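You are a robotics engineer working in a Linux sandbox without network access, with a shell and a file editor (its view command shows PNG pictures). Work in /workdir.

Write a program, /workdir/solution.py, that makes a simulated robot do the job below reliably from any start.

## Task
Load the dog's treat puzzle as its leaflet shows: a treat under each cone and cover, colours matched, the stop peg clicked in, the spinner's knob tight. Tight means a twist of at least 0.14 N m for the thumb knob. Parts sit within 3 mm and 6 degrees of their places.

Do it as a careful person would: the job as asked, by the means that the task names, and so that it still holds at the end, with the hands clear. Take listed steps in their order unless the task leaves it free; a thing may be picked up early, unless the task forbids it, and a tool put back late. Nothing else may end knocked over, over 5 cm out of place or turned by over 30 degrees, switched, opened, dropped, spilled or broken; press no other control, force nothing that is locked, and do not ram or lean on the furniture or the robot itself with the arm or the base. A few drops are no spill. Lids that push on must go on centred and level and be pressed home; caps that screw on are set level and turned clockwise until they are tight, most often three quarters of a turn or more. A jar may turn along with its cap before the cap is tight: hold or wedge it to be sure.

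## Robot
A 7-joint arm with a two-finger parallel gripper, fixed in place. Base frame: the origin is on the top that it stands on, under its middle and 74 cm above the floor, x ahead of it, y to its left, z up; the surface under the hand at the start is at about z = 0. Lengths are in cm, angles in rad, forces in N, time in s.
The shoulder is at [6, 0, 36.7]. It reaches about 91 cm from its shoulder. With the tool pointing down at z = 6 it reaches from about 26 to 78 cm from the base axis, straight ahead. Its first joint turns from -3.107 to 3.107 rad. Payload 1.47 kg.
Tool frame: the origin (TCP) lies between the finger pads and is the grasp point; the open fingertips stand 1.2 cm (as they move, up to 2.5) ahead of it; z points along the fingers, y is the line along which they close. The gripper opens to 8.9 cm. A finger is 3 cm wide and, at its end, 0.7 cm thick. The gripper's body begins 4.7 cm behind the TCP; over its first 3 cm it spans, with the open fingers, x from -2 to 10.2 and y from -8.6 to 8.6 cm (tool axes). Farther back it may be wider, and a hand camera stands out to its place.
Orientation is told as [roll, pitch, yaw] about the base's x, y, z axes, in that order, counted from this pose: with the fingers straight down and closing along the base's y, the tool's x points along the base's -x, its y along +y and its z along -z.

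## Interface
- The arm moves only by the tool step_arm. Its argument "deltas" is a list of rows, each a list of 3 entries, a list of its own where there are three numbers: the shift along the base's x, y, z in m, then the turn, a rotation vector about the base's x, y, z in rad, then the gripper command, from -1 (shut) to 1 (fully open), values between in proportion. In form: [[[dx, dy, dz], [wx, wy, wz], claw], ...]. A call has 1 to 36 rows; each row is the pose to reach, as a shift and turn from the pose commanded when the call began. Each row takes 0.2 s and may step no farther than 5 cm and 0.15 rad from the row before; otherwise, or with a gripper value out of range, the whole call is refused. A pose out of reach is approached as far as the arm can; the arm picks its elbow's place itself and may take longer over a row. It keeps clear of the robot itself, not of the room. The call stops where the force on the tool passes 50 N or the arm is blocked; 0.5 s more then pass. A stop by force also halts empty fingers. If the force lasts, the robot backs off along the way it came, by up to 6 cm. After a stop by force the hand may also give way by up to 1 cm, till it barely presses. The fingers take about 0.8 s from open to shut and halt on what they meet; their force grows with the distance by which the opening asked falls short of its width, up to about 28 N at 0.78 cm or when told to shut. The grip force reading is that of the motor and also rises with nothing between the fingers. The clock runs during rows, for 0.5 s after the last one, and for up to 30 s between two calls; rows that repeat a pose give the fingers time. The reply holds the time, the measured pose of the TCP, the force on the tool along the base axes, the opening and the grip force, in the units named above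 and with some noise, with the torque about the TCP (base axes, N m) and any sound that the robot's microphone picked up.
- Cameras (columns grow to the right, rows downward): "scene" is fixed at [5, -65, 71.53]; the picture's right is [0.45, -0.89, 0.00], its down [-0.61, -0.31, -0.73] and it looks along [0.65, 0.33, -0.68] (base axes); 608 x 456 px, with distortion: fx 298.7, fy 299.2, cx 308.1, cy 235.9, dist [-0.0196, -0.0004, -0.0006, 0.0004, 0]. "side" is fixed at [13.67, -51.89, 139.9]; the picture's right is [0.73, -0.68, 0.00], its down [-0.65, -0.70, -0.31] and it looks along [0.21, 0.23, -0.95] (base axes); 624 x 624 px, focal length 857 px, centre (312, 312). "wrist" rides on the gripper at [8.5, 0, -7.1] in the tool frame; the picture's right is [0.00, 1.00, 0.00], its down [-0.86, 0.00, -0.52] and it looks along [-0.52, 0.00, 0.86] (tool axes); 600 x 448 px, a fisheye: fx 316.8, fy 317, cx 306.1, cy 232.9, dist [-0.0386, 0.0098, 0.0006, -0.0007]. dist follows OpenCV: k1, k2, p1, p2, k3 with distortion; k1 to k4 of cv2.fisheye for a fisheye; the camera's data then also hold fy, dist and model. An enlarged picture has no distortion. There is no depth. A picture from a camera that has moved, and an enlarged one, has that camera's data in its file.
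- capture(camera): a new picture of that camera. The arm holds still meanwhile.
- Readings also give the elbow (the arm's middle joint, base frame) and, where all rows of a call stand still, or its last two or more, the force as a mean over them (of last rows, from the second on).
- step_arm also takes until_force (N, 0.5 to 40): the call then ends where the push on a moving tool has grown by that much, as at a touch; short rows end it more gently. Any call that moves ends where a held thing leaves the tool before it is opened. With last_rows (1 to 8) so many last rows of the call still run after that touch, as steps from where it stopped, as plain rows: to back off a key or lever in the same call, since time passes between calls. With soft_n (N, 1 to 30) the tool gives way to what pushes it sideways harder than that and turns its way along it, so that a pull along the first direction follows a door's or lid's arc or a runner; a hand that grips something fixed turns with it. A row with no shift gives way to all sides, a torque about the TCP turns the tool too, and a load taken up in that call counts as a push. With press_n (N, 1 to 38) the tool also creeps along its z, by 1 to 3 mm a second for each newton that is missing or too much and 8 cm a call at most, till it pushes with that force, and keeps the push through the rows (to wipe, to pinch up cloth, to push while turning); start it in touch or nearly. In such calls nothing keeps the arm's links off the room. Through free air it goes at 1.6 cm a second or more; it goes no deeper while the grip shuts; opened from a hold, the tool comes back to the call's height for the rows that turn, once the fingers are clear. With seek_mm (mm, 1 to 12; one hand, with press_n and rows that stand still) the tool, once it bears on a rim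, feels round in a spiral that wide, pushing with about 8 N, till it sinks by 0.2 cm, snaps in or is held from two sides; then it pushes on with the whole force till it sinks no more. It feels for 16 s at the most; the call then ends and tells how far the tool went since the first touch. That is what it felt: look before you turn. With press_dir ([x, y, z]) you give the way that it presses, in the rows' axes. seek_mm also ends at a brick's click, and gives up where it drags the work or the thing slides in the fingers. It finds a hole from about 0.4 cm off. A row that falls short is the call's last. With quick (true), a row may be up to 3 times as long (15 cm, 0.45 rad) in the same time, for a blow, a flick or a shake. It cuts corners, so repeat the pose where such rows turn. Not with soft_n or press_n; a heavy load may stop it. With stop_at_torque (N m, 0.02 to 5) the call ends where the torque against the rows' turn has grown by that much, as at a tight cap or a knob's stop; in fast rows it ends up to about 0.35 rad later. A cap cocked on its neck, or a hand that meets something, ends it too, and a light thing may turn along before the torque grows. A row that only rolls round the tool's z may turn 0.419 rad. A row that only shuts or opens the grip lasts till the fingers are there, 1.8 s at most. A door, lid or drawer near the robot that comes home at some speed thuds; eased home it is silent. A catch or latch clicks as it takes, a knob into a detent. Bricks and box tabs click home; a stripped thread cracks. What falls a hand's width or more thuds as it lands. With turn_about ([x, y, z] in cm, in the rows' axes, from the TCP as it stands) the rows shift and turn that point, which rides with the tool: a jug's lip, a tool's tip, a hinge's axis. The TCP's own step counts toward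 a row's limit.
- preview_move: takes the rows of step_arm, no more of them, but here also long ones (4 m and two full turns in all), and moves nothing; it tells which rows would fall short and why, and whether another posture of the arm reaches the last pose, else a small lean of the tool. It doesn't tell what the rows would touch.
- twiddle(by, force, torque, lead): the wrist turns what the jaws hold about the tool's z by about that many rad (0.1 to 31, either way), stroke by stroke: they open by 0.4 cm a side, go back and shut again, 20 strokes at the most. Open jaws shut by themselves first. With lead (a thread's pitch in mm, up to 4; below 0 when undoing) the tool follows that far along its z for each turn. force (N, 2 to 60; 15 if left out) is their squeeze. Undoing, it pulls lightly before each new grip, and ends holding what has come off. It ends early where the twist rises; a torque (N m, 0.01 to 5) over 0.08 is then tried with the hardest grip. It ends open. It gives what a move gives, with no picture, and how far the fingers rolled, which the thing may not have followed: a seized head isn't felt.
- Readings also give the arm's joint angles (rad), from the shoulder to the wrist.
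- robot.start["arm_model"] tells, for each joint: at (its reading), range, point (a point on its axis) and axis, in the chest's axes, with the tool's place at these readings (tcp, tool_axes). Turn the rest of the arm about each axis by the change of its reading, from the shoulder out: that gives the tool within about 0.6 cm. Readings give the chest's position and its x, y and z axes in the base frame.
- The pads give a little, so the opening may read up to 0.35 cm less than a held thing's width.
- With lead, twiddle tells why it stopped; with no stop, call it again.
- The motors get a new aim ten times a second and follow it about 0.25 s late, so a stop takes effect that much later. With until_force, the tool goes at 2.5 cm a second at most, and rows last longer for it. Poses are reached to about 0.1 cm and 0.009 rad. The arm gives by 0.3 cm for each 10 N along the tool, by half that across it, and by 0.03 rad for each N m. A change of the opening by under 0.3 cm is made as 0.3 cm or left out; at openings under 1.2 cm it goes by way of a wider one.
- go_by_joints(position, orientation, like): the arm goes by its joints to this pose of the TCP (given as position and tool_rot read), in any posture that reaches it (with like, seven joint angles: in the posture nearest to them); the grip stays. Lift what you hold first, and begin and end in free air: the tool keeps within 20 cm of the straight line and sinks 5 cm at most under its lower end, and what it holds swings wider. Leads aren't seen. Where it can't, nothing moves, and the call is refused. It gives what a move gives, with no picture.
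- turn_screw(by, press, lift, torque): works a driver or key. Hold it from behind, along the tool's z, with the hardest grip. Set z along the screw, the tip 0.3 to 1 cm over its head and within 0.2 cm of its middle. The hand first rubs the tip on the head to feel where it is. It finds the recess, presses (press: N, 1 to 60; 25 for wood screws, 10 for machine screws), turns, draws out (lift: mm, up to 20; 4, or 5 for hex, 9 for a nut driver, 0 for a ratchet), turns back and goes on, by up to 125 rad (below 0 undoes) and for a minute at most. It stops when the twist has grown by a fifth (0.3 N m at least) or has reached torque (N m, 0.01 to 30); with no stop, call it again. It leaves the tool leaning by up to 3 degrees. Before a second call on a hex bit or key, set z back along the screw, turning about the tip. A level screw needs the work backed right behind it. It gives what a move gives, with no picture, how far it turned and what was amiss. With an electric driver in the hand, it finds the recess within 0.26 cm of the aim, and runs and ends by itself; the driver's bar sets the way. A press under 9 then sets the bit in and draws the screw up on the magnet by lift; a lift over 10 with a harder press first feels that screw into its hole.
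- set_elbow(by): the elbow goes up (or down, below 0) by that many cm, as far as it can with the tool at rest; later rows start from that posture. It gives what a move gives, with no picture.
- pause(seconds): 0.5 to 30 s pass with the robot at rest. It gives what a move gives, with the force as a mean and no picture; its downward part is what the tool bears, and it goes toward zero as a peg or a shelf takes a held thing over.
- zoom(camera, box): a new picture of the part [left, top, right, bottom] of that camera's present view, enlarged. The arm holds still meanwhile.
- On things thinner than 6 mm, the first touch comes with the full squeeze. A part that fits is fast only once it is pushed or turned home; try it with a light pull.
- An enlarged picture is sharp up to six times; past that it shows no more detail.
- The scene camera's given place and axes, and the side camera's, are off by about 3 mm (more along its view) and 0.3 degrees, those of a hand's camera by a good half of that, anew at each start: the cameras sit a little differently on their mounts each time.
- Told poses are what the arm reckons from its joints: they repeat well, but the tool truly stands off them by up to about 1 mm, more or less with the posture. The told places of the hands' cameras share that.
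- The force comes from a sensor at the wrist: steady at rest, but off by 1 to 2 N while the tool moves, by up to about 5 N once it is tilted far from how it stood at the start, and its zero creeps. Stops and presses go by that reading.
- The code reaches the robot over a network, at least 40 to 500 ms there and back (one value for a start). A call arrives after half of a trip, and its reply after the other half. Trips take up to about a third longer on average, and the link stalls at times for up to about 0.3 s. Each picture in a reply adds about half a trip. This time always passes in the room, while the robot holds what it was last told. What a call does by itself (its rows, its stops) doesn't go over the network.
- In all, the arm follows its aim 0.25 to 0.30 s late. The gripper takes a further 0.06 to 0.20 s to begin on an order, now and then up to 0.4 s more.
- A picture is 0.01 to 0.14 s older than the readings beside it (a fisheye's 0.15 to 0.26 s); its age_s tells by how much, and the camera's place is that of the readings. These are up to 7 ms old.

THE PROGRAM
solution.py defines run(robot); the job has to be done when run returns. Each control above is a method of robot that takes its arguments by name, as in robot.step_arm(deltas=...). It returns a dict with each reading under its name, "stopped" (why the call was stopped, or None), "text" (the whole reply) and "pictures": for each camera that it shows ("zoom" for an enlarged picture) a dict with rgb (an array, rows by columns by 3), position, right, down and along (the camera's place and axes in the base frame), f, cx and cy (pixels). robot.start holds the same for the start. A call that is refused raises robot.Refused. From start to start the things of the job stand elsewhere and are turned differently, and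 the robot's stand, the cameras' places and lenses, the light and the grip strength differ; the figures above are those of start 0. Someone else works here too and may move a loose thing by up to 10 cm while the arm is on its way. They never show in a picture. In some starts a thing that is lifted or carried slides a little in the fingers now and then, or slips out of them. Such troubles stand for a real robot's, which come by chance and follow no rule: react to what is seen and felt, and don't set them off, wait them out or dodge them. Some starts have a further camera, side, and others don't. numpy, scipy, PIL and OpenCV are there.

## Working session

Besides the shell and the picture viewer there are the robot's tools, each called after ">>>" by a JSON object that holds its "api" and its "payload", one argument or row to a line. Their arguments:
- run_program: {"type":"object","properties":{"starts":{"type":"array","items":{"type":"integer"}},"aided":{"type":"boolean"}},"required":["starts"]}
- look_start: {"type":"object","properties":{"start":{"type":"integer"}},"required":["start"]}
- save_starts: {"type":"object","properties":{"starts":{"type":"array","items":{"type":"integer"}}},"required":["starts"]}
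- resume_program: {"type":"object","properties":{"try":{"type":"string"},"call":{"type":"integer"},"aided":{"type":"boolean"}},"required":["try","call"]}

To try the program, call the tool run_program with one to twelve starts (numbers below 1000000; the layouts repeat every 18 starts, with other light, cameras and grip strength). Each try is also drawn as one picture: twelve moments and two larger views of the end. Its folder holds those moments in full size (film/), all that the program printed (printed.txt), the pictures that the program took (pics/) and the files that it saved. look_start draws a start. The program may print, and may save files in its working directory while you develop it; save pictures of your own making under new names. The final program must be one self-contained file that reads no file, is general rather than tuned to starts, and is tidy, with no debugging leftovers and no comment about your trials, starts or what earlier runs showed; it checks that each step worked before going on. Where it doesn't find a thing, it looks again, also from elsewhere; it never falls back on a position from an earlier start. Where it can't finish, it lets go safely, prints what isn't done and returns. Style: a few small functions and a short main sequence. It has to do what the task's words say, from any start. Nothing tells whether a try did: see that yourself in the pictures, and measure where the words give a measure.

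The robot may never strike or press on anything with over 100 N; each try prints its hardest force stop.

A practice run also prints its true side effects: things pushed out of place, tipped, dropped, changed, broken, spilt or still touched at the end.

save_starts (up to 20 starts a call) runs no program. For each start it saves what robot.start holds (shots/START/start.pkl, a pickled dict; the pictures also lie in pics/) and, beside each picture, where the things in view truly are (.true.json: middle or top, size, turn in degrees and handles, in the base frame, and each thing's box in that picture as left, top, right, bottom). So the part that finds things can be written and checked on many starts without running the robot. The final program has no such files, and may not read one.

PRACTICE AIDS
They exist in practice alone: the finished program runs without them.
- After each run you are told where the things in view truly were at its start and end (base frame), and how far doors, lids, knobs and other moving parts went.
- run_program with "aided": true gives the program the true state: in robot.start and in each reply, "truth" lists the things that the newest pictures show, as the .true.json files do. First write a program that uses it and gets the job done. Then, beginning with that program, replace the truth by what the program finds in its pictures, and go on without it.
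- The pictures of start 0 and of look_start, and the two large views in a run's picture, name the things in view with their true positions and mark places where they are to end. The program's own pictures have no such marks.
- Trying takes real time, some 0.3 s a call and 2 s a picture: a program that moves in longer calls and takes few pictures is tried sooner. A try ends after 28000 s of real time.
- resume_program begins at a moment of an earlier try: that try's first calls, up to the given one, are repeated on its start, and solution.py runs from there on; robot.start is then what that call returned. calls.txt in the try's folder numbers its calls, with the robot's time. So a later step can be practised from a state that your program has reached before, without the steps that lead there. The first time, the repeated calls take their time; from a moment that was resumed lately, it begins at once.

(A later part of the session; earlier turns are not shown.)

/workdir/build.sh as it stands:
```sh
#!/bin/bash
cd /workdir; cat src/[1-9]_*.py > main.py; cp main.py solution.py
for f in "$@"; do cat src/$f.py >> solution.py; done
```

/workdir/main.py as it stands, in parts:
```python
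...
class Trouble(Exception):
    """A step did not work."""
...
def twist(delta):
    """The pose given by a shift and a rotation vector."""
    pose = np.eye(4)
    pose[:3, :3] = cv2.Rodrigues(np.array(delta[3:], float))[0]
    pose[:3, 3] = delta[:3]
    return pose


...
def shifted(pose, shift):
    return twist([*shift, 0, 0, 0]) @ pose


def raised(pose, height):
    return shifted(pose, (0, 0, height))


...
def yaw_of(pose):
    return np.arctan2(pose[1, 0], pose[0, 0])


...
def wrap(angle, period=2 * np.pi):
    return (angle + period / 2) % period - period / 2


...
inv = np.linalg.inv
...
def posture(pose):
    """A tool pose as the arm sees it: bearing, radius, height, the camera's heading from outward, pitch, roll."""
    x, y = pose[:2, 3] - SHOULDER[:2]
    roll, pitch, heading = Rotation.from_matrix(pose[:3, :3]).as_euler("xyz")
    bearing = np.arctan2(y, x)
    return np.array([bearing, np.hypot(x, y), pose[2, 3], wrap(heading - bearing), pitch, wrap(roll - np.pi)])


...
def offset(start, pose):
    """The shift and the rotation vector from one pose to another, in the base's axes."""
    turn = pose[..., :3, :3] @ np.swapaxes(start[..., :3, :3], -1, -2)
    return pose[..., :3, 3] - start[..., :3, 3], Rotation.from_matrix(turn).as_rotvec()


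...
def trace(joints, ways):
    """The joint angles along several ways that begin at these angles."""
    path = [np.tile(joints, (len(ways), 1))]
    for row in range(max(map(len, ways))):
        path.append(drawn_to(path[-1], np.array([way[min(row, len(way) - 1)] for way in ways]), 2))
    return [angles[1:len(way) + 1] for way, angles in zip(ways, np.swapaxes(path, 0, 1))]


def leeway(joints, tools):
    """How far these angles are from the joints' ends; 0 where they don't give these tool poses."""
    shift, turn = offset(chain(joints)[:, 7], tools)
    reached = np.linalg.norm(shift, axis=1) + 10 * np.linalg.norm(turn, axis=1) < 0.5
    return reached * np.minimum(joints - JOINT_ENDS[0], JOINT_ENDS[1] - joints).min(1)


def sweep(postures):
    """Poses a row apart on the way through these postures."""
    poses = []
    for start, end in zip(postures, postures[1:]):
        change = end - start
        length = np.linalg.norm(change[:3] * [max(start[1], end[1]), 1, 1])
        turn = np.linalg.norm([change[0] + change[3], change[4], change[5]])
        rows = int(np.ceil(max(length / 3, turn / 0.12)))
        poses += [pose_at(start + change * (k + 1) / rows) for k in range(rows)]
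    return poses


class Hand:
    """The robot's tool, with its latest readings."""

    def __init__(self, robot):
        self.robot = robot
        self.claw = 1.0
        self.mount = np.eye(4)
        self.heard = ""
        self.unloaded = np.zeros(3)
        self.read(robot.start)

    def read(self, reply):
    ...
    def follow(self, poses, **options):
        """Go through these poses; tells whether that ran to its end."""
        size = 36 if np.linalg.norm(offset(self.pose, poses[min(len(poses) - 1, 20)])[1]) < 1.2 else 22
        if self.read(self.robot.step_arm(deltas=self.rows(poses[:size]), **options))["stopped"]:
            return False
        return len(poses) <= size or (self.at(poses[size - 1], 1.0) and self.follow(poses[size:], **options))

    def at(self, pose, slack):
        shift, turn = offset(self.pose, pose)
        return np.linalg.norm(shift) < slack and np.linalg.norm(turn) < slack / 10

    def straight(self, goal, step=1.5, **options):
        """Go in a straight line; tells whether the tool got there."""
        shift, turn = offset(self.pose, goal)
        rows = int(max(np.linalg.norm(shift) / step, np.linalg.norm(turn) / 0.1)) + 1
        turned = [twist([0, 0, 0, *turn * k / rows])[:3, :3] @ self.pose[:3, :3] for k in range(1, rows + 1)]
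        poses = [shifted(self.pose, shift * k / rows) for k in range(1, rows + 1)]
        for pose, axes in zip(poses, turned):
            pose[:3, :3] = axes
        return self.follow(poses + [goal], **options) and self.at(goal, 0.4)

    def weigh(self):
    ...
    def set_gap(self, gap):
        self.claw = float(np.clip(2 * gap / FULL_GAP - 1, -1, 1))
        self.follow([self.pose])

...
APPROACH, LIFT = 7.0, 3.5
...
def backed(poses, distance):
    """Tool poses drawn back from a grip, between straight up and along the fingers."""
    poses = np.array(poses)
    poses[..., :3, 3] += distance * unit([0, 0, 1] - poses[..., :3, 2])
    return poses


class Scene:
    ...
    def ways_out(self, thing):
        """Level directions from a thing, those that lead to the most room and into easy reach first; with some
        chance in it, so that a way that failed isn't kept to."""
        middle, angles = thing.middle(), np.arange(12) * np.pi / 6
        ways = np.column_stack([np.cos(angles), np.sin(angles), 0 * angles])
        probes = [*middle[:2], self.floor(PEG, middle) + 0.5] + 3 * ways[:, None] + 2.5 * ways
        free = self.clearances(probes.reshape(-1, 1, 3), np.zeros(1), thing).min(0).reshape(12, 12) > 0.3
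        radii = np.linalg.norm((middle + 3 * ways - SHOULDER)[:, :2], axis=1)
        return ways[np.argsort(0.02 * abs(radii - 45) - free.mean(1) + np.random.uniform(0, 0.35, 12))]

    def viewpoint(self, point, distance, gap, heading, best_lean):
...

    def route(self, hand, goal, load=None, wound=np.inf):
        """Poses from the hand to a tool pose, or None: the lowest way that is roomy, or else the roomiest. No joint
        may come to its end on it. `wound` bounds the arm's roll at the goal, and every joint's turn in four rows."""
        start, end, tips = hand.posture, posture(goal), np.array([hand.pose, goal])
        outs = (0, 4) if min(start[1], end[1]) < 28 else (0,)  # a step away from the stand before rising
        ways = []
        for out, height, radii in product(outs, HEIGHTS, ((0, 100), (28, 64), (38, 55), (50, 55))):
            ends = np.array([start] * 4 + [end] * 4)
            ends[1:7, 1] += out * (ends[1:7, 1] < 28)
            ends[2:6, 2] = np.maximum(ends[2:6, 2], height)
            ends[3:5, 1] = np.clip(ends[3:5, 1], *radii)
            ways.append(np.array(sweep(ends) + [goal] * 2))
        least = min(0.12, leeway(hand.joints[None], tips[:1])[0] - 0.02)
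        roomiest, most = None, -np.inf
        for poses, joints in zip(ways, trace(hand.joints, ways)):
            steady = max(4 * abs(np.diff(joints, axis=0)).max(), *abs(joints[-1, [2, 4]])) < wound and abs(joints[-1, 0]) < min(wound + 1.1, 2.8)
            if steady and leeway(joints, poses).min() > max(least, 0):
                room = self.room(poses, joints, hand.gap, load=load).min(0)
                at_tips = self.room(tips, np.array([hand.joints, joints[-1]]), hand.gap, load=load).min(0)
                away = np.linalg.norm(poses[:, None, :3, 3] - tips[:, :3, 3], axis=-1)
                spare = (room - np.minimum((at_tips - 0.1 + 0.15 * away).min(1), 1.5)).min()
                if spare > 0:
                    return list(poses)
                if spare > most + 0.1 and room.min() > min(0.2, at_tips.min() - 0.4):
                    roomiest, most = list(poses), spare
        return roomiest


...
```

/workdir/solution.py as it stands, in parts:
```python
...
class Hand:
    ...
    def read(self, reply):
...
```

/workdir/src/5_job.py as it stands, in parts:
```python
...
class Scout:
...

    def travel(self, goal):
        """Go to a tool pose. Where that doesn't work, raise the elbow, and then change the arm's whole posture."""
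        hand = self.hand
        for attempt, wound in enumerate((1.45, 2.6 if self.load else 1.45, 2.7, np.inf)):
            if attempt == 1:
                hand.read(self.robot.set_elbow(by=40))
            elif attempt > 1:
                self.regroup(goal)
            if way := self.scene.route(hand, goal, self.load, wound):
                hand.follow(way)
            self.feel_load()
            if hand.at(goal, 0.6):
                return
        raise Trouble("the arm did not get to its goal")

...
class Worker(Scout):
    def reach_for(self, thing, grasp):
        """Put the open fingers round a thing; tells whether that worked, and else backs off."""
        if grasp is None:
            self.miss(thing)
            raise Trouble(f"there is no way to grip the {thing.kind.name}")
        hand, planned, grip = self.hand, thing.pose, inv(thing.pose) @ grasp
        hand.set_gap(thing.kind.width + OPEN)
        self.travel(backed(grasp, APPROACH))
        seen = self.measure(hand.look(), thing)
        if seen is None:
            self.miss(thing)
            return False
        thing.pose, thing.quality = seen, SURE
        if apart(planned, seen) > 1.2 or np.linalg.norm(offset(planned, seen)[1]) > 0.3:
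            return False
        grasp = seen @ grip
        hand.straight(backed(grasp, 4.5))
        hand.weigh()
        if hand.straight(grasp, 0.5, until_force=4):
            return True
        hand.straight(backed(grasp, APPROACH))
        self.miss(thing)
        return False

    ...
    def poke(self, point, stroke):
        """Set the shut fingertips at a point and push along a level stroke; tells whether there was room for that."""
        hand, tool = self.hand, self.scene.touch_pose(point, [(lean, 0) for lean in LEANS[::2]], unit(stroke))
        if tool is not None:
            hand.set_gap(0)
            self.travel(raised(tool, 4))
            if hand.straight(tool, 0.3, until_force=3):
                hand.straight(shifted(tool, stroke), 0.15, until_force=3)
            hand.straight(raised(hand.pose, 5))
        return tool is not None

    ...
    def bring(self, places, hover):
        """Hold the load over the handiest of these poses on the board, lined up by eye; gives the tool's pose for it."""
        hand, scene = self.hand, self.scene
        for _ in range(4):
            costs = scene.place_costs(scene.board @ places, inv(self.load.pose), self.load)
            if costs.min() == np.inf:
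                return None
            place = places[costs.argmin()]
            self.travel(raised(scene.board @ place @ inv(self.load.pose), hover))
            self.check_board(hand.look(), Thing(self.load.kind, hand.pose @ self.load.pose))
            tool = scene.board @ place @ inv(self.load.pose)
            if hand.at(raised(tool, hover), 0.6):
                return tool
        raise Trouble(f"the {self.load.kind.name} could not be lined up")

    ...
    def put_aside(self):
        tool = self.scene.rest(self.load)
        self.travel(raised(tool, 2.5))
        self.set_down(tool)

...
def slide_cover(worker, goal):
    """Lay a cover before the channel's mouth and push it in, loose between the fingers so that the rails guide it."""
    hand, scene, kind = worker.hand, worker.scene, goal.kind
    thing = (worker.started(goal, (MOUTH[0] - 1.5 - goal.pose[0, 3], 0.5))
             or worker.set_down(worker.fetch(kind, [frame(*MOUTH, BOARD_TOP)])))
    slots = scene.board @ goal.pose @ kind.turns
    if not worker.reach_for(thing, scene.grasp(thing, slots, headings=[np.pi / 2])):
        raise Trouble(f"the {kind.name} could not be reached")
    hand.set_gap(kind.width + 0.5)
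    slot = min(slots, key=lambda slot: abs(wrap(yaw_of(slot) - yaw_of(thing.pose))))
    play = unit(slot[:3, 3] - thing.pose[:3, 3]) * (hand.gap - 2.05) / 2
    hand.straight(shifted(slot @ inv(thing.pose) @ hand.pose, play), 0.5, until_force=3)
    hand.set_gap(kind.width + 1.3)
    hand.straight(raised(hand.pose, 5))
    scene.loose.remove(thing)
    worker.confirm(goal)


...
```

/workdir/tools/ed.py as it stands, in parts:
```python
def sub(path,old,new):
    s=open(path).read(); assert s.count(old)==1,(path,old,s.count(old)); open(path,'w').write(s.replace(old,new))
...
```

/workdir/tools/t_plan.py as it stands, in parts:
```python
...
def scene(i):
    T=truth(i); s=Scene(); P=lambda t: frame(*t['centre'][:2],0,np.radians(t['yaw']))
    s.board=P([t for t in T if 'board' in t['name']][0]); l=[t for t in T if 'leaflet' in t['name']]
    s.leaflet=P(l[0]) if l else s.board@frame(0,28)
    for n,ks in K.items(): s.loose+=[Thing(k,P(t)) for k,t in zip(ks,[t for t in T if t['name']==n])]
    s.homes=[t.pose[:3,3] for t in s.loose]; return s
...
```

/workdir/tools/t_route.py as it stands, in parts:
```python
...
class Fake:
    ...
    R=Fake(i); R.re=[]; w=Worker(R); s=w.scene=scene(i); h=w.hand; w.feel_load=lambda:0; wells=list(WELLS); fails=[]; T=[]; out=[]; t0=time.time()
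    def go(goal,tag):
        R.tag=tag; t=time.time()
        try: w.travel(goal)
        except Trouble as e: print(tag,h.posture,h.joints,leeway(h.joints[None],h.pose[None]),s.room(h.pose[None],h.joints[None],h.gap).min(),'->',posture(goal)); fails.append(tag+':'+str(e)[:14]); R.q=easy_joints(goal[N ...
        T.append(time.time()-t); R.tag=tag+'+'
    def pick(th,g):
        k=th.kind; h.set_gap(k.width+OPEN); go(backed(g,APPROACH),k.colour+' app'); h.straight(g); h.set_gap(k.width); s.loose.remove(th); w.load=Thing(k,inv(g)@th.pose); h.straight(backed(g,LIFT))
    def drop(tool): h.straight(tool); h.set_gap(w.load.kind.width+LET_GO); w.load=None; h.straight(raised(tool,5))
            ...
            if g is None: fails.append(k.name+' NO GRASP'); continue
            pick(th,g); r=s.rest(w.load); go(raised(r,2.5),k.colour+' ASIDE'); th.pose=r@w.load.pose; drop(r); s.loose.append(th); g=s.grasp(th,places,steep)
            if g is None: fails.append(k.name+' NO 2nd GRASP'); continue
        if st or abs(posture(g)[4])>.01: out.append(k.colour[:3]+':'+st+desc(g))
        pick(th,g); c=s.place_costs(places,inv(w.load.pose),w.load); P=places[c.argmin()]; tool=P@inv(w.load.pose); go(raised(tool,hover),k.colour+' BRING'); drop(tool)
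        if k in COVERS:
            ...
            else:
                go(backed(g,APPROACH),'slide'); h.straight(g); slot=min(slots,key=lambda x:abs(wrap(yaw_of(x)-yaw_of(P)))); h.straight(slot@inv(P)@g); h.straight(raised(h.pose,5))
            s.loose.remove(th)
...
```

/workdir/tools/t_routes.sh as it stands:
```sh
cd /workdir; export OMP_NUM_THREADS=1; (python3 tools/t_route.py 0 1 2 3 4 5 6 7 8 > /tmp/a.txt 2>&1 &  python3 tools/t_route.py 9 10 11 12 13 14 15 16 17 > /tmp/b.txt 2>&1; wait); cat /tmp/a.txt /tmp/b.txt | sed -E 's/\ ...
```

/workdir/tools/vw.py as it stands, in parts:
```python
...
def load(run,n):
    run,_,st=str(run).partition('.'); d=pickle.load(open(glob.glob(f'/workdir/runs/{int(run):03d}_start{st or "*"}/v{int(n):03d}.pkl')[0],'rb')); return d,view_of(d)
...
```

```bash
cd /workdir; export PYTHONPATH=tools:$PYTHONPATH; cat tools/ed.py; cat > /tmp/e.py <<'EOF'
from ed import *
sub(M,'''    return poses


class Hand:''','''    return poses


def line(start, goal, step):
    """Poses at most a step apart on the straight way from one pose to another."""
    shift, turn = offset(start, goal)
    rows = int(max(np.linalg.norm(shift) / step, np.linalg.norm(turn) / 0.1)) + 1
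    poses = [shifted(start, shift * k / rows) for k in range(1, rows + 1)]
    for k, pose in enumerate(poses, 1):
        pose[:3, :3] = twist([0, 0, 0, *turn * k / rows])[:3, :3] @ start[:3, :3]
    return poses


class Hand:''')
sub(M,'''        shift, turn = offset(self.pose, goal)
        rows = int(max(np.linalg.norm(shift) / step, np.linalg.norm(turn) / 0.1)) + 1
        turned = [twist([0, 0, 0, *turn * k / rows])[:3, :3] @ self.pose[:3, :3] for k in range(1, rows + 1)]
        poses = [shifted(self.pose, shift * k / rows) for k in range(1, rows + 1)]
        for pose, axes in zip(poses, turned):
            pose[:3, :3] = axes
        return self.follow(poses + [goal], **options) and self.at(goal, 0.4)
''','''        return self.follow(line(self.pose, goal, step) + [goal], **options) and self.at(goal, 0.4)
''')
sub(P,'''    def route(self, hand, goal, load=None, wound=np.inf):
        """Poses from the hand to a tool pose, or None: the lowest way that is roomy, or else the roomiest. No joint
        may come to its end on it. `wound` bounds the arm's roll at the goal, and every joint's turn in four rows."""
''','''    def route(self, hand, goal, load=None, wound=np.inf, then=()):
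        """Poses from the hand to a tool pose, or None: the lowest way that is roomy, or else the roomiest. No joint
        may come to its end on it, nor when the tool goes straight on through the poses `then`. `wound` bounds the
        arm's roll at the end, and every joint's turn in four rows."""
''')
sub(P,'''            ways.append(np.array(sweep(ends) + [goal] * 2))
''','''            ways.append(sweep(ends) + [goal] * 2)
        onward = [pose for stop, next_stop in zip([goal, *then], then) for pose in line(stop, next_stop, 2)]
''')
sub(P,'''        for poses, joints in zip(ways, trace(hand.joints, ways)):
''','''        for way, joints in zip(ways, trace(hand.joints, [way + onward for way in ways])):
''')
sub(P,'''            if steady and leeway(joints, poses).min() > max(least, 0):
''','''            if steady and leeway(joints, np.array(way + onward)).min() > max(least, 0):
                poses, joints = np.array(way), joints[:len(way)]
''')
sub(P,"                    return list(poses)\n","                    return way\n")
sub(P,"roomiest, most = list(poses), spare","roomiest, most = way, spare")
sub(J,'''    def travel(self, goal):
        """Go to a tool pose. Where that doesn't work, raise the elbow, and then change the arm's whole posture."""
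''','''    def travel(self, goal, *then):
        """Go to a tool pose so that the arm can go straight on through the poses `then`. Where that doesn't work,
        raise the elbow, and after that change the arm's whole posture."""
''')
sub(J,"self.scene.route(hand, goal, self.load, wound):","self.scene.route(hand, goal, self.load, wound, then):")
sub(J,"            if hand.at(goal, 0.6):\n                return\n","            if way and hand.at(goal, 0.6):\n                return\n")
sub(J,'''    def reach_for(self, thing, grasp):
        """Put the open fingers round a thing; tells whether that worked, and else backs off."""
''','''    def reach_for(self, thing, grasp, *then):
        """Put the open fingers round a thing, to go on to the poses `then`; tells whether that worked, and else backs off."""
''')
sub(J,"self.travel(backed(grasp, APPROACH))\n        seen","self.travel(backed(grasp, APPROACH), grasp, *then)\n        seen")
sub(J,"            self.travel(raised(tool, 4))\n            if hand.straight","            self.travel(raised(tool, 4), tool, shifted(tool, stroke))\n            if hand.straight")
sub(J,'''            self.travel(raised(scene.board @ place @ inv(self.load.pose), hover))
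''','''            tool = scene.board @ place @ inv(self.load.pose)
            self.travel(raised(tool, hover), tool)
''')
sub(J,"self.travel(raised(tool, 2.5))","self.travel(raised(tool, 2.5), tool)")
sub(J,"        self.travel(raised(tool, 4))\n        hand.straight(raised(tool, 1.8))","        self.travel(raised(tool, 4), tool)\n        hand.straight(raised(tool, 1.8))")
sub(J,'''    if not worker.reach_for(thing, scene.grasp(thing, slots, headings=[np.pi / 2])):
        raise Trouble(f"the {kind.name} could not be reached")
    hand.set_gap(kind.width + 0.5)
    slot = min(slots, key=lambda slot: abs(wrap(yaw_of(slot) - yaw_of(thing.pose))))
''','''    slot = min(slots, key=lambda slot: abs(wrap(yaw_of(slot) - yaw_of(thing.pose))))
    grasp = scene.grasp(thing, slot[None], headings=[np.pi / 2])
    if not worker.reach_for(thing, grasp, slot):
        raise Trouble(f"the {kind.name} could not be reached")
    hand.set_gap(kind.width + 0.5)
''') if 0 else None
EOF
python3 /tmp/e.py; grep -n "def slide_cover" -A18 src/5_job.py
```

```text
def sub(path,old,new):
    s=open(path).read(); assert s.count(old)==1,(path,old,s.count(old)); open(path,'w').write(s.replace(old,new))
def between(path,a,b,new):
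    s=open(path).read(); i=s.index(a); j=s.index(b,i); open(path,'w').write(s[:i]+new+s[j:])
S,V,M,P,J,D=['/workdir/src/'+n+'.py' for n in '1_shapes 2_vision 3_motion 4_plan 5_job dbg'.split()]
432:def slide_cover(worker, goal):
433-    """Lay a cover before the channel's mouth and push it in, loose between the fingers so that the rails guide it."""
434-    hand, scene, kind = worker.hand, worker.scene, goal.kind
435-    thing = (worker.started(goal, (MOUTH[0] - 1.5 - goal.pose[0, 3], 0.5))
436-             or worker.set_down(worker.fetch(kind, [frame(*MOUTH, BOARD_TOP)])))
437-    slots = scene.board @ goal.pose @ kind.turns
438-    if not worker.reach_for(thing, scene.grasp(thing, slots, headings=[np.pi / 2])):
439-        raise Trouble(f"the {kind.name} could not be reached")
440-    hand.set_gap(kind.width + 0.5)
441-    slot = min(slots, key=lambda slot: abs(wrap(yaw_of(slot) - yaw_of(thing.pose))))
442-    play = unit(slot[:3, 3] - thing.pose[:3, 3]) * (hand.gap - 2.05) / 2
443-    hand.straight(shifted(slot @ inv(thing.pose) @ hand.pose, play), 0.5, until_force=3)
444-    hand.set_gap(kind.width + 1.3)
445-    hand.straight(raised(hand.pose, 5))
446-    scene.loose.remove(thing)
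447-    worker.confirm(goal)
448-
449-
450-def press_peg(worker, peg):
```

```bash
cd /workdir; export PYTHONPATH=tools:$PYTHONPATH; cat > /tmp/e.py <<'EOF'
from ed import *
sub(J,'''    def reach_for(self, thing, grasp, *then):
        """Put the open fingers round a thing, to go on to the poses `then`; tells whether that worked, and else backs off."""
''','''    def reach_for(self, thing, grasp, *places):
        """Put the open fingers round a thing that is to go straight on through these poses; tells whether that
        worked, and else backs off."""
''')
sub(J,"self.travel(backed(grasp, APPROACH), grasp, *then)","self.travel(backed(grasp, APPROACH), grasp, *(place @ grip for place in places))")
sub(J,'''    if not worker.reach_for(thing, scene.grasp(thing, slots, headings=[np.pi / 2])):
        raise Trouble(f"the {kind.name} could not be reached")
    hand.set_gap(kind.width + 0.5)
    slot = min(slots, key=lambda slot: abs(wrap(yaw_of(slot) - yaw_of(thing.pose))))
''','''    slot = min(slots, key=lambda slot: abs(wrap(yaw_of(slot) - yaw_of(thing.pose))))
    if not worker.reach_for(thing, scene.grasp(thing, slots, headings=[np.pi / 2]), slot):
        raise Trouble(f"the {kind.name} could not be reached")
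    hand.set_gap(kind.width + 0.5)
''')
T='/workdir/tools/t_route.py'
sub(T,"def go(goal,tag):","def go(goal,tag,*then):")
sub(T,"w.travel(goal)","w.travel(goal,*then)")
sub(T,"k.colour+' app')","k.colour+' app',g)")
sub(T,"k.colour+' ASIDE')","k.colour+' ASIDE',r)")
sub(T,"k.colour+' BRING')","k.colour+' BRING',tool)")
sub(T,"go(backed(g,APPROACH),'slide'); h.straight(g); slot=min(slots,key=lambda x:abs(wrap(yaw_of(x)-yaw_of(P))));","slot=min(slots,key=lambda x:abs(wrap(yaw_of(x)-yaw_of(P)))); go(backed(g,APPROACH),'slide',g,slot@inv(P)@g); h.straight(g);")
EOF
python3 /tmp/e.py; ./build.sh; time bash tools/t_routes.sh
```

```text
0 18s max 0.9 rows 1150 low 32 [1.81 1.37 1.34 2.4 ] R 2 [] HITS [] FAILS []
1 14s max 0.5 rows 1095 low 38 [2.6  1.37 1.04 2.55] R 1 ['yellow look'] HITS [] FAILS []
2 16s max 0.6 rows 1220 low 38 [2.16 1.42 1.19 2.58] R 2 [] HITS [] FAILS []
3 15s max 0.5 rows 1143 low 35 [1.82 2.02 1.4  2.8 ] R 1 [] HITS [] FAILS []
4 16s max 0.4 rows 1053 low 36 [1.64 1.39 0.95 2.36] R 2 [] HITS [] FAILS []
5 16s max 1.7 rows 1055 low 34 [2.14 1.59 1.26 2.65] R 1 [] HITS [] FAILS []
6 16s max 0.5 rows 1134 low 37 [1.85 1.27 1.14 2.38] R 1 [] HITS [] FAILS []
7 16s max 0.5 rows 1185 low 35 [1.96 1.55 1.19 2.55] R 1 [] HITS [] FAILS []
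8 16s max 0.4 rows 1148 low 32 [2.79 2.49 1.38 2.47] R 2 [] HITS [] FAILS []
9 21s max 3.3 rows 1040 low 37 [1.86 1.27 1.24 2.6 ] R 2 [] HITS [] FAILS []
10 18s max 1.9 rows 1051 low 36 [1.97 1.25 1.09 2.52] R 3 ['brown look'] HITS [] FAILS []
11 15s max 1.1 rows 1025 low 38 [1.78 1.64 1.   2.47] R 1 [] HITS [] FAILS []
12 14s max 0.4 rows 1144 low 35 [1.53 1.38 1.17 2.59] R 1 [] HITS [] FAILS []
13 15s max 1.4 rows 1093 low 37 [1.99 1.28 1.02 2.6 ] R 1 [] HITS [] FAILS []
14 18s max 1.2 rows 1125 low 48 [2.29 1.42 1.29 2.77] R 2 [] HITS [] FAILS []
15 15s max 0.4 rows 1115 low 32 [1.47 1.2  1.32 2.56] R 1 [] HITS [] FAILS []
16 14s max 0.4 rows 1084 low 48 [2.44 1.16 1.22 2.73] R 0 [] HITS [] FAILS []
17 15s max 0.4 rows 1066 low 36 [1.79 1.07 1.24 2.54] R 1 [] HITS [] FAILS []
real	2m27.095s
user	4m43.868s
sys	0m3.166s
```

```bash
cd /workdir; cp -r src bak/src_045; ./build.sh dbg; python3 -c "import ast;ast.parse(open('solution.py').read())"
```

```text
(no output)
```

>>> {"api": "run_program", "payload": {
  "starts": [18,19,20,21,22,23,24,25,26],
  "aided": true
}}

```text
start 18: the program ran to its end; ended at 930 s after 354 calls; force stops 0; side effects: none; picture: runs/046_start18/film.png
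truly, at the start (base frame, cm): puzzle board middle [48.7, -16.6, 2.8], turned -46.0 degrees; liver treat middle [30.3, -19.6, 0.8], turned -22.0 degrees; liver treat middle [28.5, -3.8, 0.8], turned -25.0 degrees; liver treat middle [22.3, 5.9, 0.8], turned 1.0 degrees; liver treat middle [36.8, 0.7, 0.8], turned 63.0 degrees; liver treat middle [32.2, 5.4, 0.8], turned 131.0 degrees; wooden cone middle [37.1, 11.0, 2.6], turned -55.0 degrees; wooden cone middle [32.3, 17.6, 2.6], turned -78.0 degrees; wooden cone middle [40.8, 4.8, 2.6], turned -50.0 degrees; sliding cover middle [54.6, -43.7, 1.7], turned -18.0 degrees; sliding cover middle [63.3, -33.7, 1.7], turned -31.0 degrees; bone spinner middle [83.3, -23.4, 0.8], turned -54.0 degrees; stop peg middle [72.2, -33.1, 1.6], turned -61.0 degrees; thumb knob middle [78.1, -31.0, 1.4], turned -77.0 degrees; puzzle leaflet middle [62.8, 9.8, 13.3], turned -53.0 degrees
truly, at the end (base frame, cm): puzzle board middle [48.7, -16.7, 2.8], turned -46.0 degrees; liver treat middle [51.8, -10.2, 1.7], turned -57.0 degrees; liver treat middle [45.5, -3.7, 1.7], turned -17.0 degrees; liver treat middle [44.7, -10.8, 1.7], turned -18.0 degrees; liver treat middle [36.3, -12.8, 1.7], turned 86.0 degrees; liver treat middle [41.8, -18.5, 1.7], turned 168.0 degrees; wooden cone middle [45.4, -3.7, 5.3], turned -75.0 degrees; wooden cone middle [51.8, -10.2, 5.3], turned -122.0 degrees; wooden cone middle [44.6, -10.8, 5.3], turned -71.0 degrees; sliding cover middle [36.1, -12.7, 4.4], turned -45.0 degrees; sliding cover middle [41.8, -18.6, 4.4], turned -45.0 degrees; bone spinner middle [57.8, -19.7, 3.5], turned -45.0 degrees; stop peg middle [47.8, -24.7, 3.1], turned -82.0 degrees; thumb knob middle [57.8, -19.6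, 5.8], turned -142.0 degrees; puzzle leaflet middle [62.8, 9.8, 13.3], turned -53.0 degrees

start 19: the program ran to its end; ended at 841 s after 348 calls; force stops 0; side effects: none; picture: runs/046_start19/film.png
truly, at the start (base frame, cm): puzzle board middle [21.6, -42.6, 2.8], turned -97.0 degrees; liver treat middle [3.1, -30.0, 0.8], turned -83.0 degrees; liver treat middle [7.5, -19.2, 0.8], turned -70.0 degrees; liver treat middle [20.7, -4.5, 0.8], turned -6.0 degrees; liver treat middle [14.1, -20.3, 0.8], turned 31.0 degrees; liver treat middle [22.5, -18.7, 0.8], turned 35.0 degrees; wooden cone middle [39.1, -15.5, 2.6], turned -104.0 degrees; wooden cone middle [26.5, -7.8, 2.6], turned -106.0 degrees; wooden cone middle [31.3, -19.4, 2.6], turned -64.0 degrees; sliding cover middle [5.7, -77.4, 1.7], turned -103.0 degrees; sliding cover middle [2.8, -62.1, 1.7], turned -98.0 degrees; bone spinner middle [31.2, -68.0, 0.8], turned -74.0 degrees; stop peg middle [24.1, -68.1, 1.6], turned -75.0 degrees; thumb knob middle [15.8, -75.8, 1.4], turned -108.0 degrees; puzzle leaflet middle [50.2, -53.5, 13.3], turned -92.0 degrees
truly, at the end (base frame, cm): puzzle board middle [21.7, -42.6, 2.8], turned -96.0 degrees; liver treat middle [29.6, -32.0, 1.7], turned -40.0 degrees; liver treat middle [28.6, -40.8, 1.7], turned -54.0 degrees; liver treat middle [23.7, -35.9, 1.7], turned -62.0 degrees; liver treat middle [15.8, -38.4, 1.7], turned 95.0 degrees; liver treat middle [16.9, -30.4, 1.7], turned 83.0 degrees; wooden cone middle [29.7, -31.9, 5.3], turned -128.0 degrees; wooden cone middle [28.7, -40.8, 5.3], turned -148.0 degrees; wooden cone middle [23.6, -35.7, 5.3], turned -90.0 degrees; sliding cover middle [16.8,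 -30.4, 4.4], turned -96.0 degrees; sliding cover middle [15.9, -38.5, 4.4], turned -96.0 degrees; bone spinner middle [25.2, -51.6, 3.5], turned -96.0 degrees; stop peg middle [14.9, -47.1, 3.1], turned -3.0 degrees; thumb knob middle [25.2, -51.5, 5.8], turned -86.0 degrees; puzzle leaflet middle [50.2, -53.5, 13.3], turned -92.0 degrees

start 20: the program ran to its end; ended at 790 s after 342 calls; force stops 0; side effects: none; picture: runs/046_start20/film.png
truly, at the start (base frame, cm): puzzle board middle [48.4, 21.4, 2.8], turned 11.0 degrees; liver treat middle [26.9, 17.3, 0.8], turned 11.0 degrees; liver treat middle [21.9, 18.3, 0.8], turned 57.0 degrees; liver treat middle [15.3, 22.4, 0.8], turned 95.0 degrees; liver treat middle [26.8, 26.6, 0.8], turned 109.0 degrees; liver treat middle [15.9, 28.0, 0.8], turned 149.0 degrees; wooden cone middle [16.8, 37.9, 2.6], turned 11.0 degrees; wooden cone middle [7.8, 33.8, 2.6], turned -14.0 degrees; wooden cone middle [24.7, 34.0, 2.6], turned -16.0 degrees; sliding cover middle [82.7, 10.5, 1.7], turned -23.0 degrees; sliding cover middle [71.0, 18.2, 1.7], turned 11.0 degrees; bone spinner middle [75.7, 34.5, 0.8], turned -1.0 degrees; stop peg middle [71.2, 25.2, 1.6], turned 1.0 degrees; thumb knob middle [76.4, 27.6, 1.4], turned 13.0 degrees; puzzle leaflet middle [53.9, 51.7, 13.3], turned -8.0 degrees
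truly, at the end (base frame, cm): puzzle board middle [48.4, 21.4, 2.8], turned 11.0 degrees; liver treat middle [35.9, 26.0, 1.7], turned 8.0 degrees; liver treat middle [41.2, 21.2, 1.7], turned 83.0 degrees; liver treat middle [44.7, 27.6, 1.7], turned 105.0 degrees; liver treat middle [38.2, 13.3, 1.7], turned 148.0 degrees; liver treat middle [45.9, 14.7, 1.7], turned -137.0 degrees; wooden cone middle [35.7, 25.9, 5.3], turned -28.0 degrees; wooden cone middle [44.7, 27.6, 5.3], turned -63.0 degrees; wooden cone middle [41.3, 21.3, 5.3], turned -52.0 degrees; sliding cover middle [38.3, 13.2, 4.4], turned 11.0 degrees; sliding cover middle [46.1, 14.7, 4.4], turned 11.0 degrees; bone spinner middle [55.9, 27.4, 3.5], turned 10.0 degrees; stop peg middle [54.6, 16.3, 3.1], turned 80.0 degrees; thumb knob middle [55.9, 27.4, 5.8], turned 127.0 degrees; puzzle leaflet middle [53.9, 51.7, 13.3], turned -8.0 degrees

start 21: the program ran to its end; ended at 1034 s after 454 calls; force stops 0; side effects: none; picture: runs/046_start21/film.png
truly, at the start (base frame, cm): puzzle board middle [52.9, -16.3, 2.8], turned -42.0 degrees; liver treat middle [29.9, -19.1, 0.8], turned -34.0 degrees; liver treat middle [25.4, -4.3, 0.8], turned -26.0 degrees; liver treat middle [24.4, -16.1, 0.8], turned 13.0 degrees; liver treat middle [27.8, -11.0, 0.8], turned 40.0 degrees; liver treat middle [34.9, -5.6, 0.8], turned 90.0 degrees; wooden cone middle [32.9, 14.1, 2.6], turned -45.0 degrees; wooden cone middle [35.6, 21.1, 2.6], turned -30.0 degrees; wooden cone middle [43.2, 9.5, 2.6], turned -43.0 degrees; sliding cover middle [57.9, -45.7, 1.7], turned -81.0 degrees; sliding cover middle [64.5, -37.1, 1.7], turned -66.0 degrees; bone spinner middle [81.6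, -27.1, 0.8], turned -28.0 degrees; stop peg middle [70.2, -27.1, 1.6], turned -15.0 degrees; thumb knob middle [70.6, -43.3, 1.4], turned -82.0 degrees
truly, at the end (base frame, cm): puzzle board middle [52.8, -16.4, 2.8], turned -43.0 degrees; liver treat middle [55.5, -9.7, 1.7], turned -24.0 degrees; liver treat middle [48.5, -10.8, 1.7], turned -1.0 degrees; liver treat middle [40.1, -13.3, 1.7], turned 104.0 degrees; liver treat middle [49.0, -3.5, 1.7], turned 64.0 degrees; liver treat middle [46.0, -18.5, 1.7], turned 158.0 degrees; wooden cone middle [48.9, -3.6, 5.3], turned -68.0 degrees; wooden cone middle [55.6, -9.7, 5.3], turned 44.0 degrees; wooden cone middle [48.4, -10.7, 5.3], turned -73.0 degrees; sliding cover middle [40.2, -13.2, 4.4], turned -42.0 degrees; sliding cover middle [46.0, -18.6, 4.4], turned -42.0 degrees; bone spinner middle [62.1, -18.9, 3.5], turned -42.0 degrees; stop peg middle [52.4, -24.5, 3.2], turned 71.0 degrees; thumb knob middle [62.1, -18.8, 5.8], turned -174.0 degrees; puzzle leaflet middle [80.8, -4.0, 13.3], turned -44.0 degrees
Trouble: the stop peg slipped out of the fingers.
Trouble: the blue cone slipped out of the fingers.
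Trouble: the thumb knob did not get tight.

start 22: the program ran to its end; ended at 962 s after 354 calls; force stops 0; side effects: none; picture: runs/046_start22/film.png
truly, at the start (base frame, cm): puzzle board middle [56.2, -12.6, 2.8], turned -53.0 degrees; liver treat middle [29.5, -13.3, 0.8], turned -58.0 degrees; liver treat middle [25.4, -6.2, 0.8], turned -9.0 degrees; liver treat middle [28.9, 12.0, 0.8], turned 15.0 degrees; liver treat middle [32.0, -6.0, 0.8], turned 58.0 degrees; liver treat middle [34.4, 1.0, 0.8], turned 103.0 degrees; wooden cone middle [37.3, 10.5, 2.6], turned -34.0 degrees; wooden cone middle [32.1, 19.3, 2.6], turned -41.0 degrees; wooden cone middle [43.2, 5.3, 2.6], turned -54.0 degrees; sliding cover middle [69.6, -44.1, 1.7], turned -9.0 degrees; sliding cover middle [58.7, -42.0, 1.7], turned -56.0 degrees; bone spinner middle [80.4, -29.5, 0.8], turned -50.0 degrees; stop peg middle [69.9, -30.3, 1.6], turned -32.0 degrees; thumb knob middle [64.5, -37.1, 1.4], turned -40.0 degrees; puzzle leaflet middle [76.8, 4.0, 13.3], turned -50.0 degrees
truly, at the end (base frame, cm): puzzle board middle [56.2, -12.6, 2.8], turned -53.0 degrees; liver treat middle [44.3, -7.2, 1.7], turned 4.0 degrees; liver treat middle [49.1, -13.4, 1.7], turned 47.0 degrees; liver treat middle [53.0, -6.3, 1.7], turned -19.0 degrees; liver treat middle [60.1, -6.6, 1.7], turned 65.0 degrees; liver treat middle [54.7, 0.6, 1.7], turned 100.0 degrees; wooden cone middle [54.7, 0.7, 5.3], turned -62.0 degrees; wooden cone middle [60.2, -6.6, 5.3], turned -87.0 degrees; wooden cone middle [52.9, -6.3, 5.3], turned -64.0 degrees; sliding cover middle [44.3, -7.2, 4.4], turned -53.0 degrees; sliding cover middle [49.2, -13.7, 4.4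], turned -53.0 degrees; bone spinner middle [65.0, -16.7, 3.5], turned -53.0 degrees; stop peg middle [54.4, -20.5, 3.1], turned -65.0 degrees; thumb knob middle [64.9, -16.7, 5.8], turned -20.0 degrees; puzzle leaflet middle [76.8, 4.0, 13.3], turned -50.0 degrees

start 23: the program ran to its end; ended at 844 s after 366 calls; force stops 0; side effects: none; picture: runs/046_start23/film.png
truly, at the start (base frame, cm): puzzle board middle [44.3, 14.8, 2.8], turned -144.0 degrees; liver treat middle [54.6, 35.7, 0.8], turned -149.0 degrees; liver treat middle [49.4, 41.9, 0.8], turned -110.0 degrees; liver treat middle [59.5, 46.0, 0.8], turned -51.0 degrees; liver treat middle [59.3, 32.2, 0.8], turned 7.0 degrees; liver treat middle [64.8, 34.4, 0.8], turned 7.0 degrees; wooden cone middle [76.9, 28.5, 2.6], turned -136.0 degrees; wooden cone middle [79.0, 36.7, 2.6], turned -165.0 degrees; wooden cone middle [68.9, 24.6, 2.6], turned -152.0 degrees; sliding cover middle [18.9, -10.1, 1.7], turned -145.0 degrees; sliding cover middle [19.8, 6.5, 1.7], turned -137.0 degrees; bone spinner middle [38.0, -20.2, 0.8], turned -103.0 degrees; stop peg middle [24.9, -0.1, 1.6], turned -109.0 degrees; thumb knob middle [34.6, -10.9, 1.4], turned -149.0 degrees; puzzle leaflet middle [72.7, -4.8, 13.3], turned -119.0 degrees
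truly, at the end (base frame, cm): puzzle board middle [44.2, 14.7, 2.8], turned -145.0 degrees; liver treat middle [50.3, 10.6, 1.7], turned 174.0 degrees; liver treat middle [57.6, 15.7, 1.7], turned -131.0 degrees; liver treat middle [50.5, 17.9, 1.7], turned -73.0 degrees; liver treat middle [43.4, 21.7, 1.7], turned -88.0 degrees; liver treat middle [49.9, 26.4, 1.7], turned -74.0 degrees; wooden cone middle [57.4, 15.8, 5.3], turned 177.0 degrees; wooden cone middle [50.1, 10.6, 5.3], turned -100.0 degrees; wooden cone middle [50.5, 17.7, 5.3], turned -160.0 degrees; sliding cover middle [50.1, 26.5, 4.4], turned -146.0 degrees; sliding cover middle [43.6, 21.9, 4.4], turned -145.0 degrees; bone spinner middle [39.8, 6.1, 3.5], turned 35.0 degrees; stop peg middle [36.3, 16.8, 3.1], turned -72.0 degrees; thumb knob middle [39.8, 6.1, 5.8], turned -107.0 degrees; puzzle leaflet middle [72.7, -4.8, 13.3], turned -119.0 degrees

start 24: the program ran to its end; ended at 901 s after 369 calls; force stops 0; side effects: none; picture: runs/046_start24/film.png
truly, at the start (base frame, cm): puzzle board middle [56.9, -13.2, 2.8], turned -41.0 degrees; liver treat middle [27.3, -14.3, 0.8], turned -11.0 degrees; liver treat middle [37.9, 6.2, 0.8], turned 15.0 degrees; liver treat middle [24.7, 1.4, 0.8], turned 64.0 degrees; liver treat middle [34.7, -16.8, 0.8], turned 82.0 degrees; liver treat middle [30.6, -7.9, 0.8], turned 147.0 degrees; wooden cone middle [43.2, 12.4, 2.6], turned -52.0 degrees; wooden cone middle [32.5, 14.8, 2.6], turned -84.0 degrees; wooden cone middle [44.7, 4.2, 2.6], turned -53.0 degrees; sliding cover middle [64.9, -47.3, 1.7], turned -41.0 degrees; sliding cover middle [64.8, -35.8, 1.7], turned -36.0 degrees; bone spinner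 middle [78.2, -28.4, 0.8], turned -46.0 degrees; stop peg middle [69.7, -32.2, 1.6], turned -44.0 degrees; thumb knob middle [72.4, -44.8, 1.4], turned -72.0 degrees
truly, at the end (base frame, cm): puzzle board middle [56.9, -13.2, 2.8], turned -41.0 degrees; liver treat middle [44.0, -10.4, 1.7], turned 101.0 degrees; liver treat middle [52.7, -0.6, 1.7], turned 20.0 degrees; liver treat middle [59.3, -6.4, 1.7], turned 46.0 degrees; liver treat middle [52.5, -7.8, 1.7], turned 90.0 degrees; liver treat middle [50.1, -15.6, 1.7], turned -142.0 degrees; wooden cone middle [52.6, -0.5, 5.3], turned -65.0 degrees; wooden cone middle [59.4, -6.5, 5.3], turned -127.0 degrees; wooden cone middle [52.3, -7.7, 5.3], turned -72.0 degrees; sliding cover middle [44.1, -10.4, 4.4], turned -40.0 degrees; sliding cover middle [50.2, -15.7, 4.4], turned -41.0 degrees; bone spinner middle [66.3, -15.3, 3.5], turned -41.0 degrees; stop peg middle [56.8, -21.3, 3.1], turned 28.0 degrees; thumb knob middle [66.3, -15.4, 5.8], turned 59.0 degrees; puzzle leaflet middle [73.5, 7.8, 13.3], turned -44.0 degrees

start 25: the program ran to its end; ended at 768 s after 323 calls; force stops 0; side effects: none; picture: runs/046_start25/film.png
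truly, at the start (base frame, cm): puzzle board middle [49.3, -19.5, 2.8], turned -53.0 degrees; liver treat middle [33.2, -6.5, 0.8], turned -56.0 degrees; liver treat middle [27.1, -11.4, 0.8], turned 9.0 degrees; liver treat middle [28.0, 11.4, 0.8], turned 30.0 degrees; liver treat middle [34.7, -0.6, 0.8], turned 88.0 degrees; liver treat middle [25.6, -1.3, 0.8], turned 142.0 degrees; wooden cone middle [39.4, 13.4, 2.6], turned -72.0 degrees; wooden cone middle [31.3, 18.6, 2.6], turned -27.0 degrees; wooden cone middle [41.1, 3.3, 2.6], turned -43.0 degrees; sliding cover middle [69.4, -44.3, 1.7], turned -51.0 degrees; sliding cover middle [59.4, -40.7, 1.7], turned -41.0 degrees; bone spinner middle [78.8, -29.1, 0.8], turned -20.0 degrees; stop peg middle [63.9, -34.5, 1.6], turned -37.0 degrees; thumb knob middle [74.3, -37.5, 1.4], turned -29.0 degrees; puzzle leaflet middle [74.1, 2.7, 13.3], turned -42.0 degrees
truly, at the end (base frame, cm): puzzle board middle [49.3, -19.5, 2.8], turned -53.0 degrees; liver treat middle [53.2, -13.4, 1.7], turned -44.0 degrees; liver treat middle [47.8, -6.2, 1.7], turned 26.0 degrees; liver treat middle [45.9, -13.1, 1.7], turned -26.0 degrees; liver treat middle [42.2, -20.4, 1.7], turned 138.0 degrees; liver treat middle [37.5, -14.1, 1.7], turned -171.0 degrees; wooden cone middle [47.7, -6.1, 5.3], turned -97.0 degrees; wooden cone middle [53.2, -13.3, 5.3], turned -84.0 degrees; wooden cone middle [46.0, -13.1, 5.3], turned -70.0 degrees; sliding cover middle [37.4, -13.9, 4.4], turned -53.0 degrees; sliding cover middle [42.2, -20.4, 4.4], turned -53.0 degrees; bone spinner middle [58.1, -23.5, 3.5], turned -53.0 degrees; stop peg middle [47.5, -27.4, 3.1], turned 27.0 degrees; thumb knob middle [58.0, -23.5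, 5.8], turned -134.0 degrees; puzzle leaflet middle [74.1, 2.7, 13.3], turned -42.0 degrees

start 26: the program ran to its end; ended at 986 s after 408 calls; force stops 1, the hardest at 50 N; side effects: none; picture: runs/046_start26/film.png
truly, at the start (base frame, cm): puzzle board middle [50.2, -17.6, 2.8], turned -46.0 degrees; liver treat middle [31.6, -19.7, 0.8], turned -13.0 degrees; liver treat middle [19.5, -11.2, 0.8], turned 4.0 degrees; liver treat middle [25.3, 3.9, 0.8], turned 4.0 degrees; liver treat middle [43.6, 4.4, 0.8], turned 67.0 degrees; liver treat middle [29.1, -7.6, 0.8], turned 96.0 degrees; wooden cone middle [35.6, 13.2, 2.6], turned -33.0 degrees; wooden cone middle [24.2, 13.2, 2.6], turned -47.0 degrees; wooden cone middle [48.7, 9.5, 2.6], turned -69.0 degrees; sliding cover middle [66.5, -48.7, 1.7], turned -14.0 degrees; sliding cover middle [64.8, -36.2, 1.7], turned -43.0 degrees; bone spinner middle [81.8, -21.7, 0.8], turned -53.0 degrees; stop peg middle [67.7, -28.7, 1.6], turned -43.0 degrees; thumb knob middle [74.7, -24.1, 1.4], turned -53.0 degrees; puzzle leaflet middle [68.6, 14.3, 13.3], turned -37.0 degrees
truly, at the end (base frame, cm): puzzle board middle [50.2, -17.6, 2.8], turned -46.0 degrees; liver treat middle [43.3, -19.5, 1.7], turned 10.0 degrees; liver treat middle [47.0, -4.4, 1.7], turned 29.0 degrees; liver treat middle [53.2, -11.0, 1.7], turned -3.0 degrees; liver treat middle [37.8, -13.7, 1.7], turned 94.0 degrees; liver treat middle [46.1, -11.7, 1.7], turned 91.0 degrees; wooden cone middle [47.0, -4.5, 5.3], turned -65.0 degrees; wooden cone middle [53.3, -11.0, 5.3], turned -95.0 degrees; wooden cone middle [46.2, -11.7, 5.3], turned -98.0 degrees; sliding cover middle [37.7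, -13.6, 4.4], turned -45.0 degrees; sliding cover middle [43.3, -19.4, 4.4], turned -46.0 degrees; bone spinner middle [59.4, -20.4, 3.5], turned -44.0 degrees; stop peg middle [49.4, -25.6, 3.1], turned 32.0 degrees; thumb knob middle [59.4, -20.5, 5.8], turned 30.0 degrees; puzzle leaflet middle [68.6, 14.3, 13.3], turned -37.0 degrees
Trouble: the stop peg has not clicked in.
```

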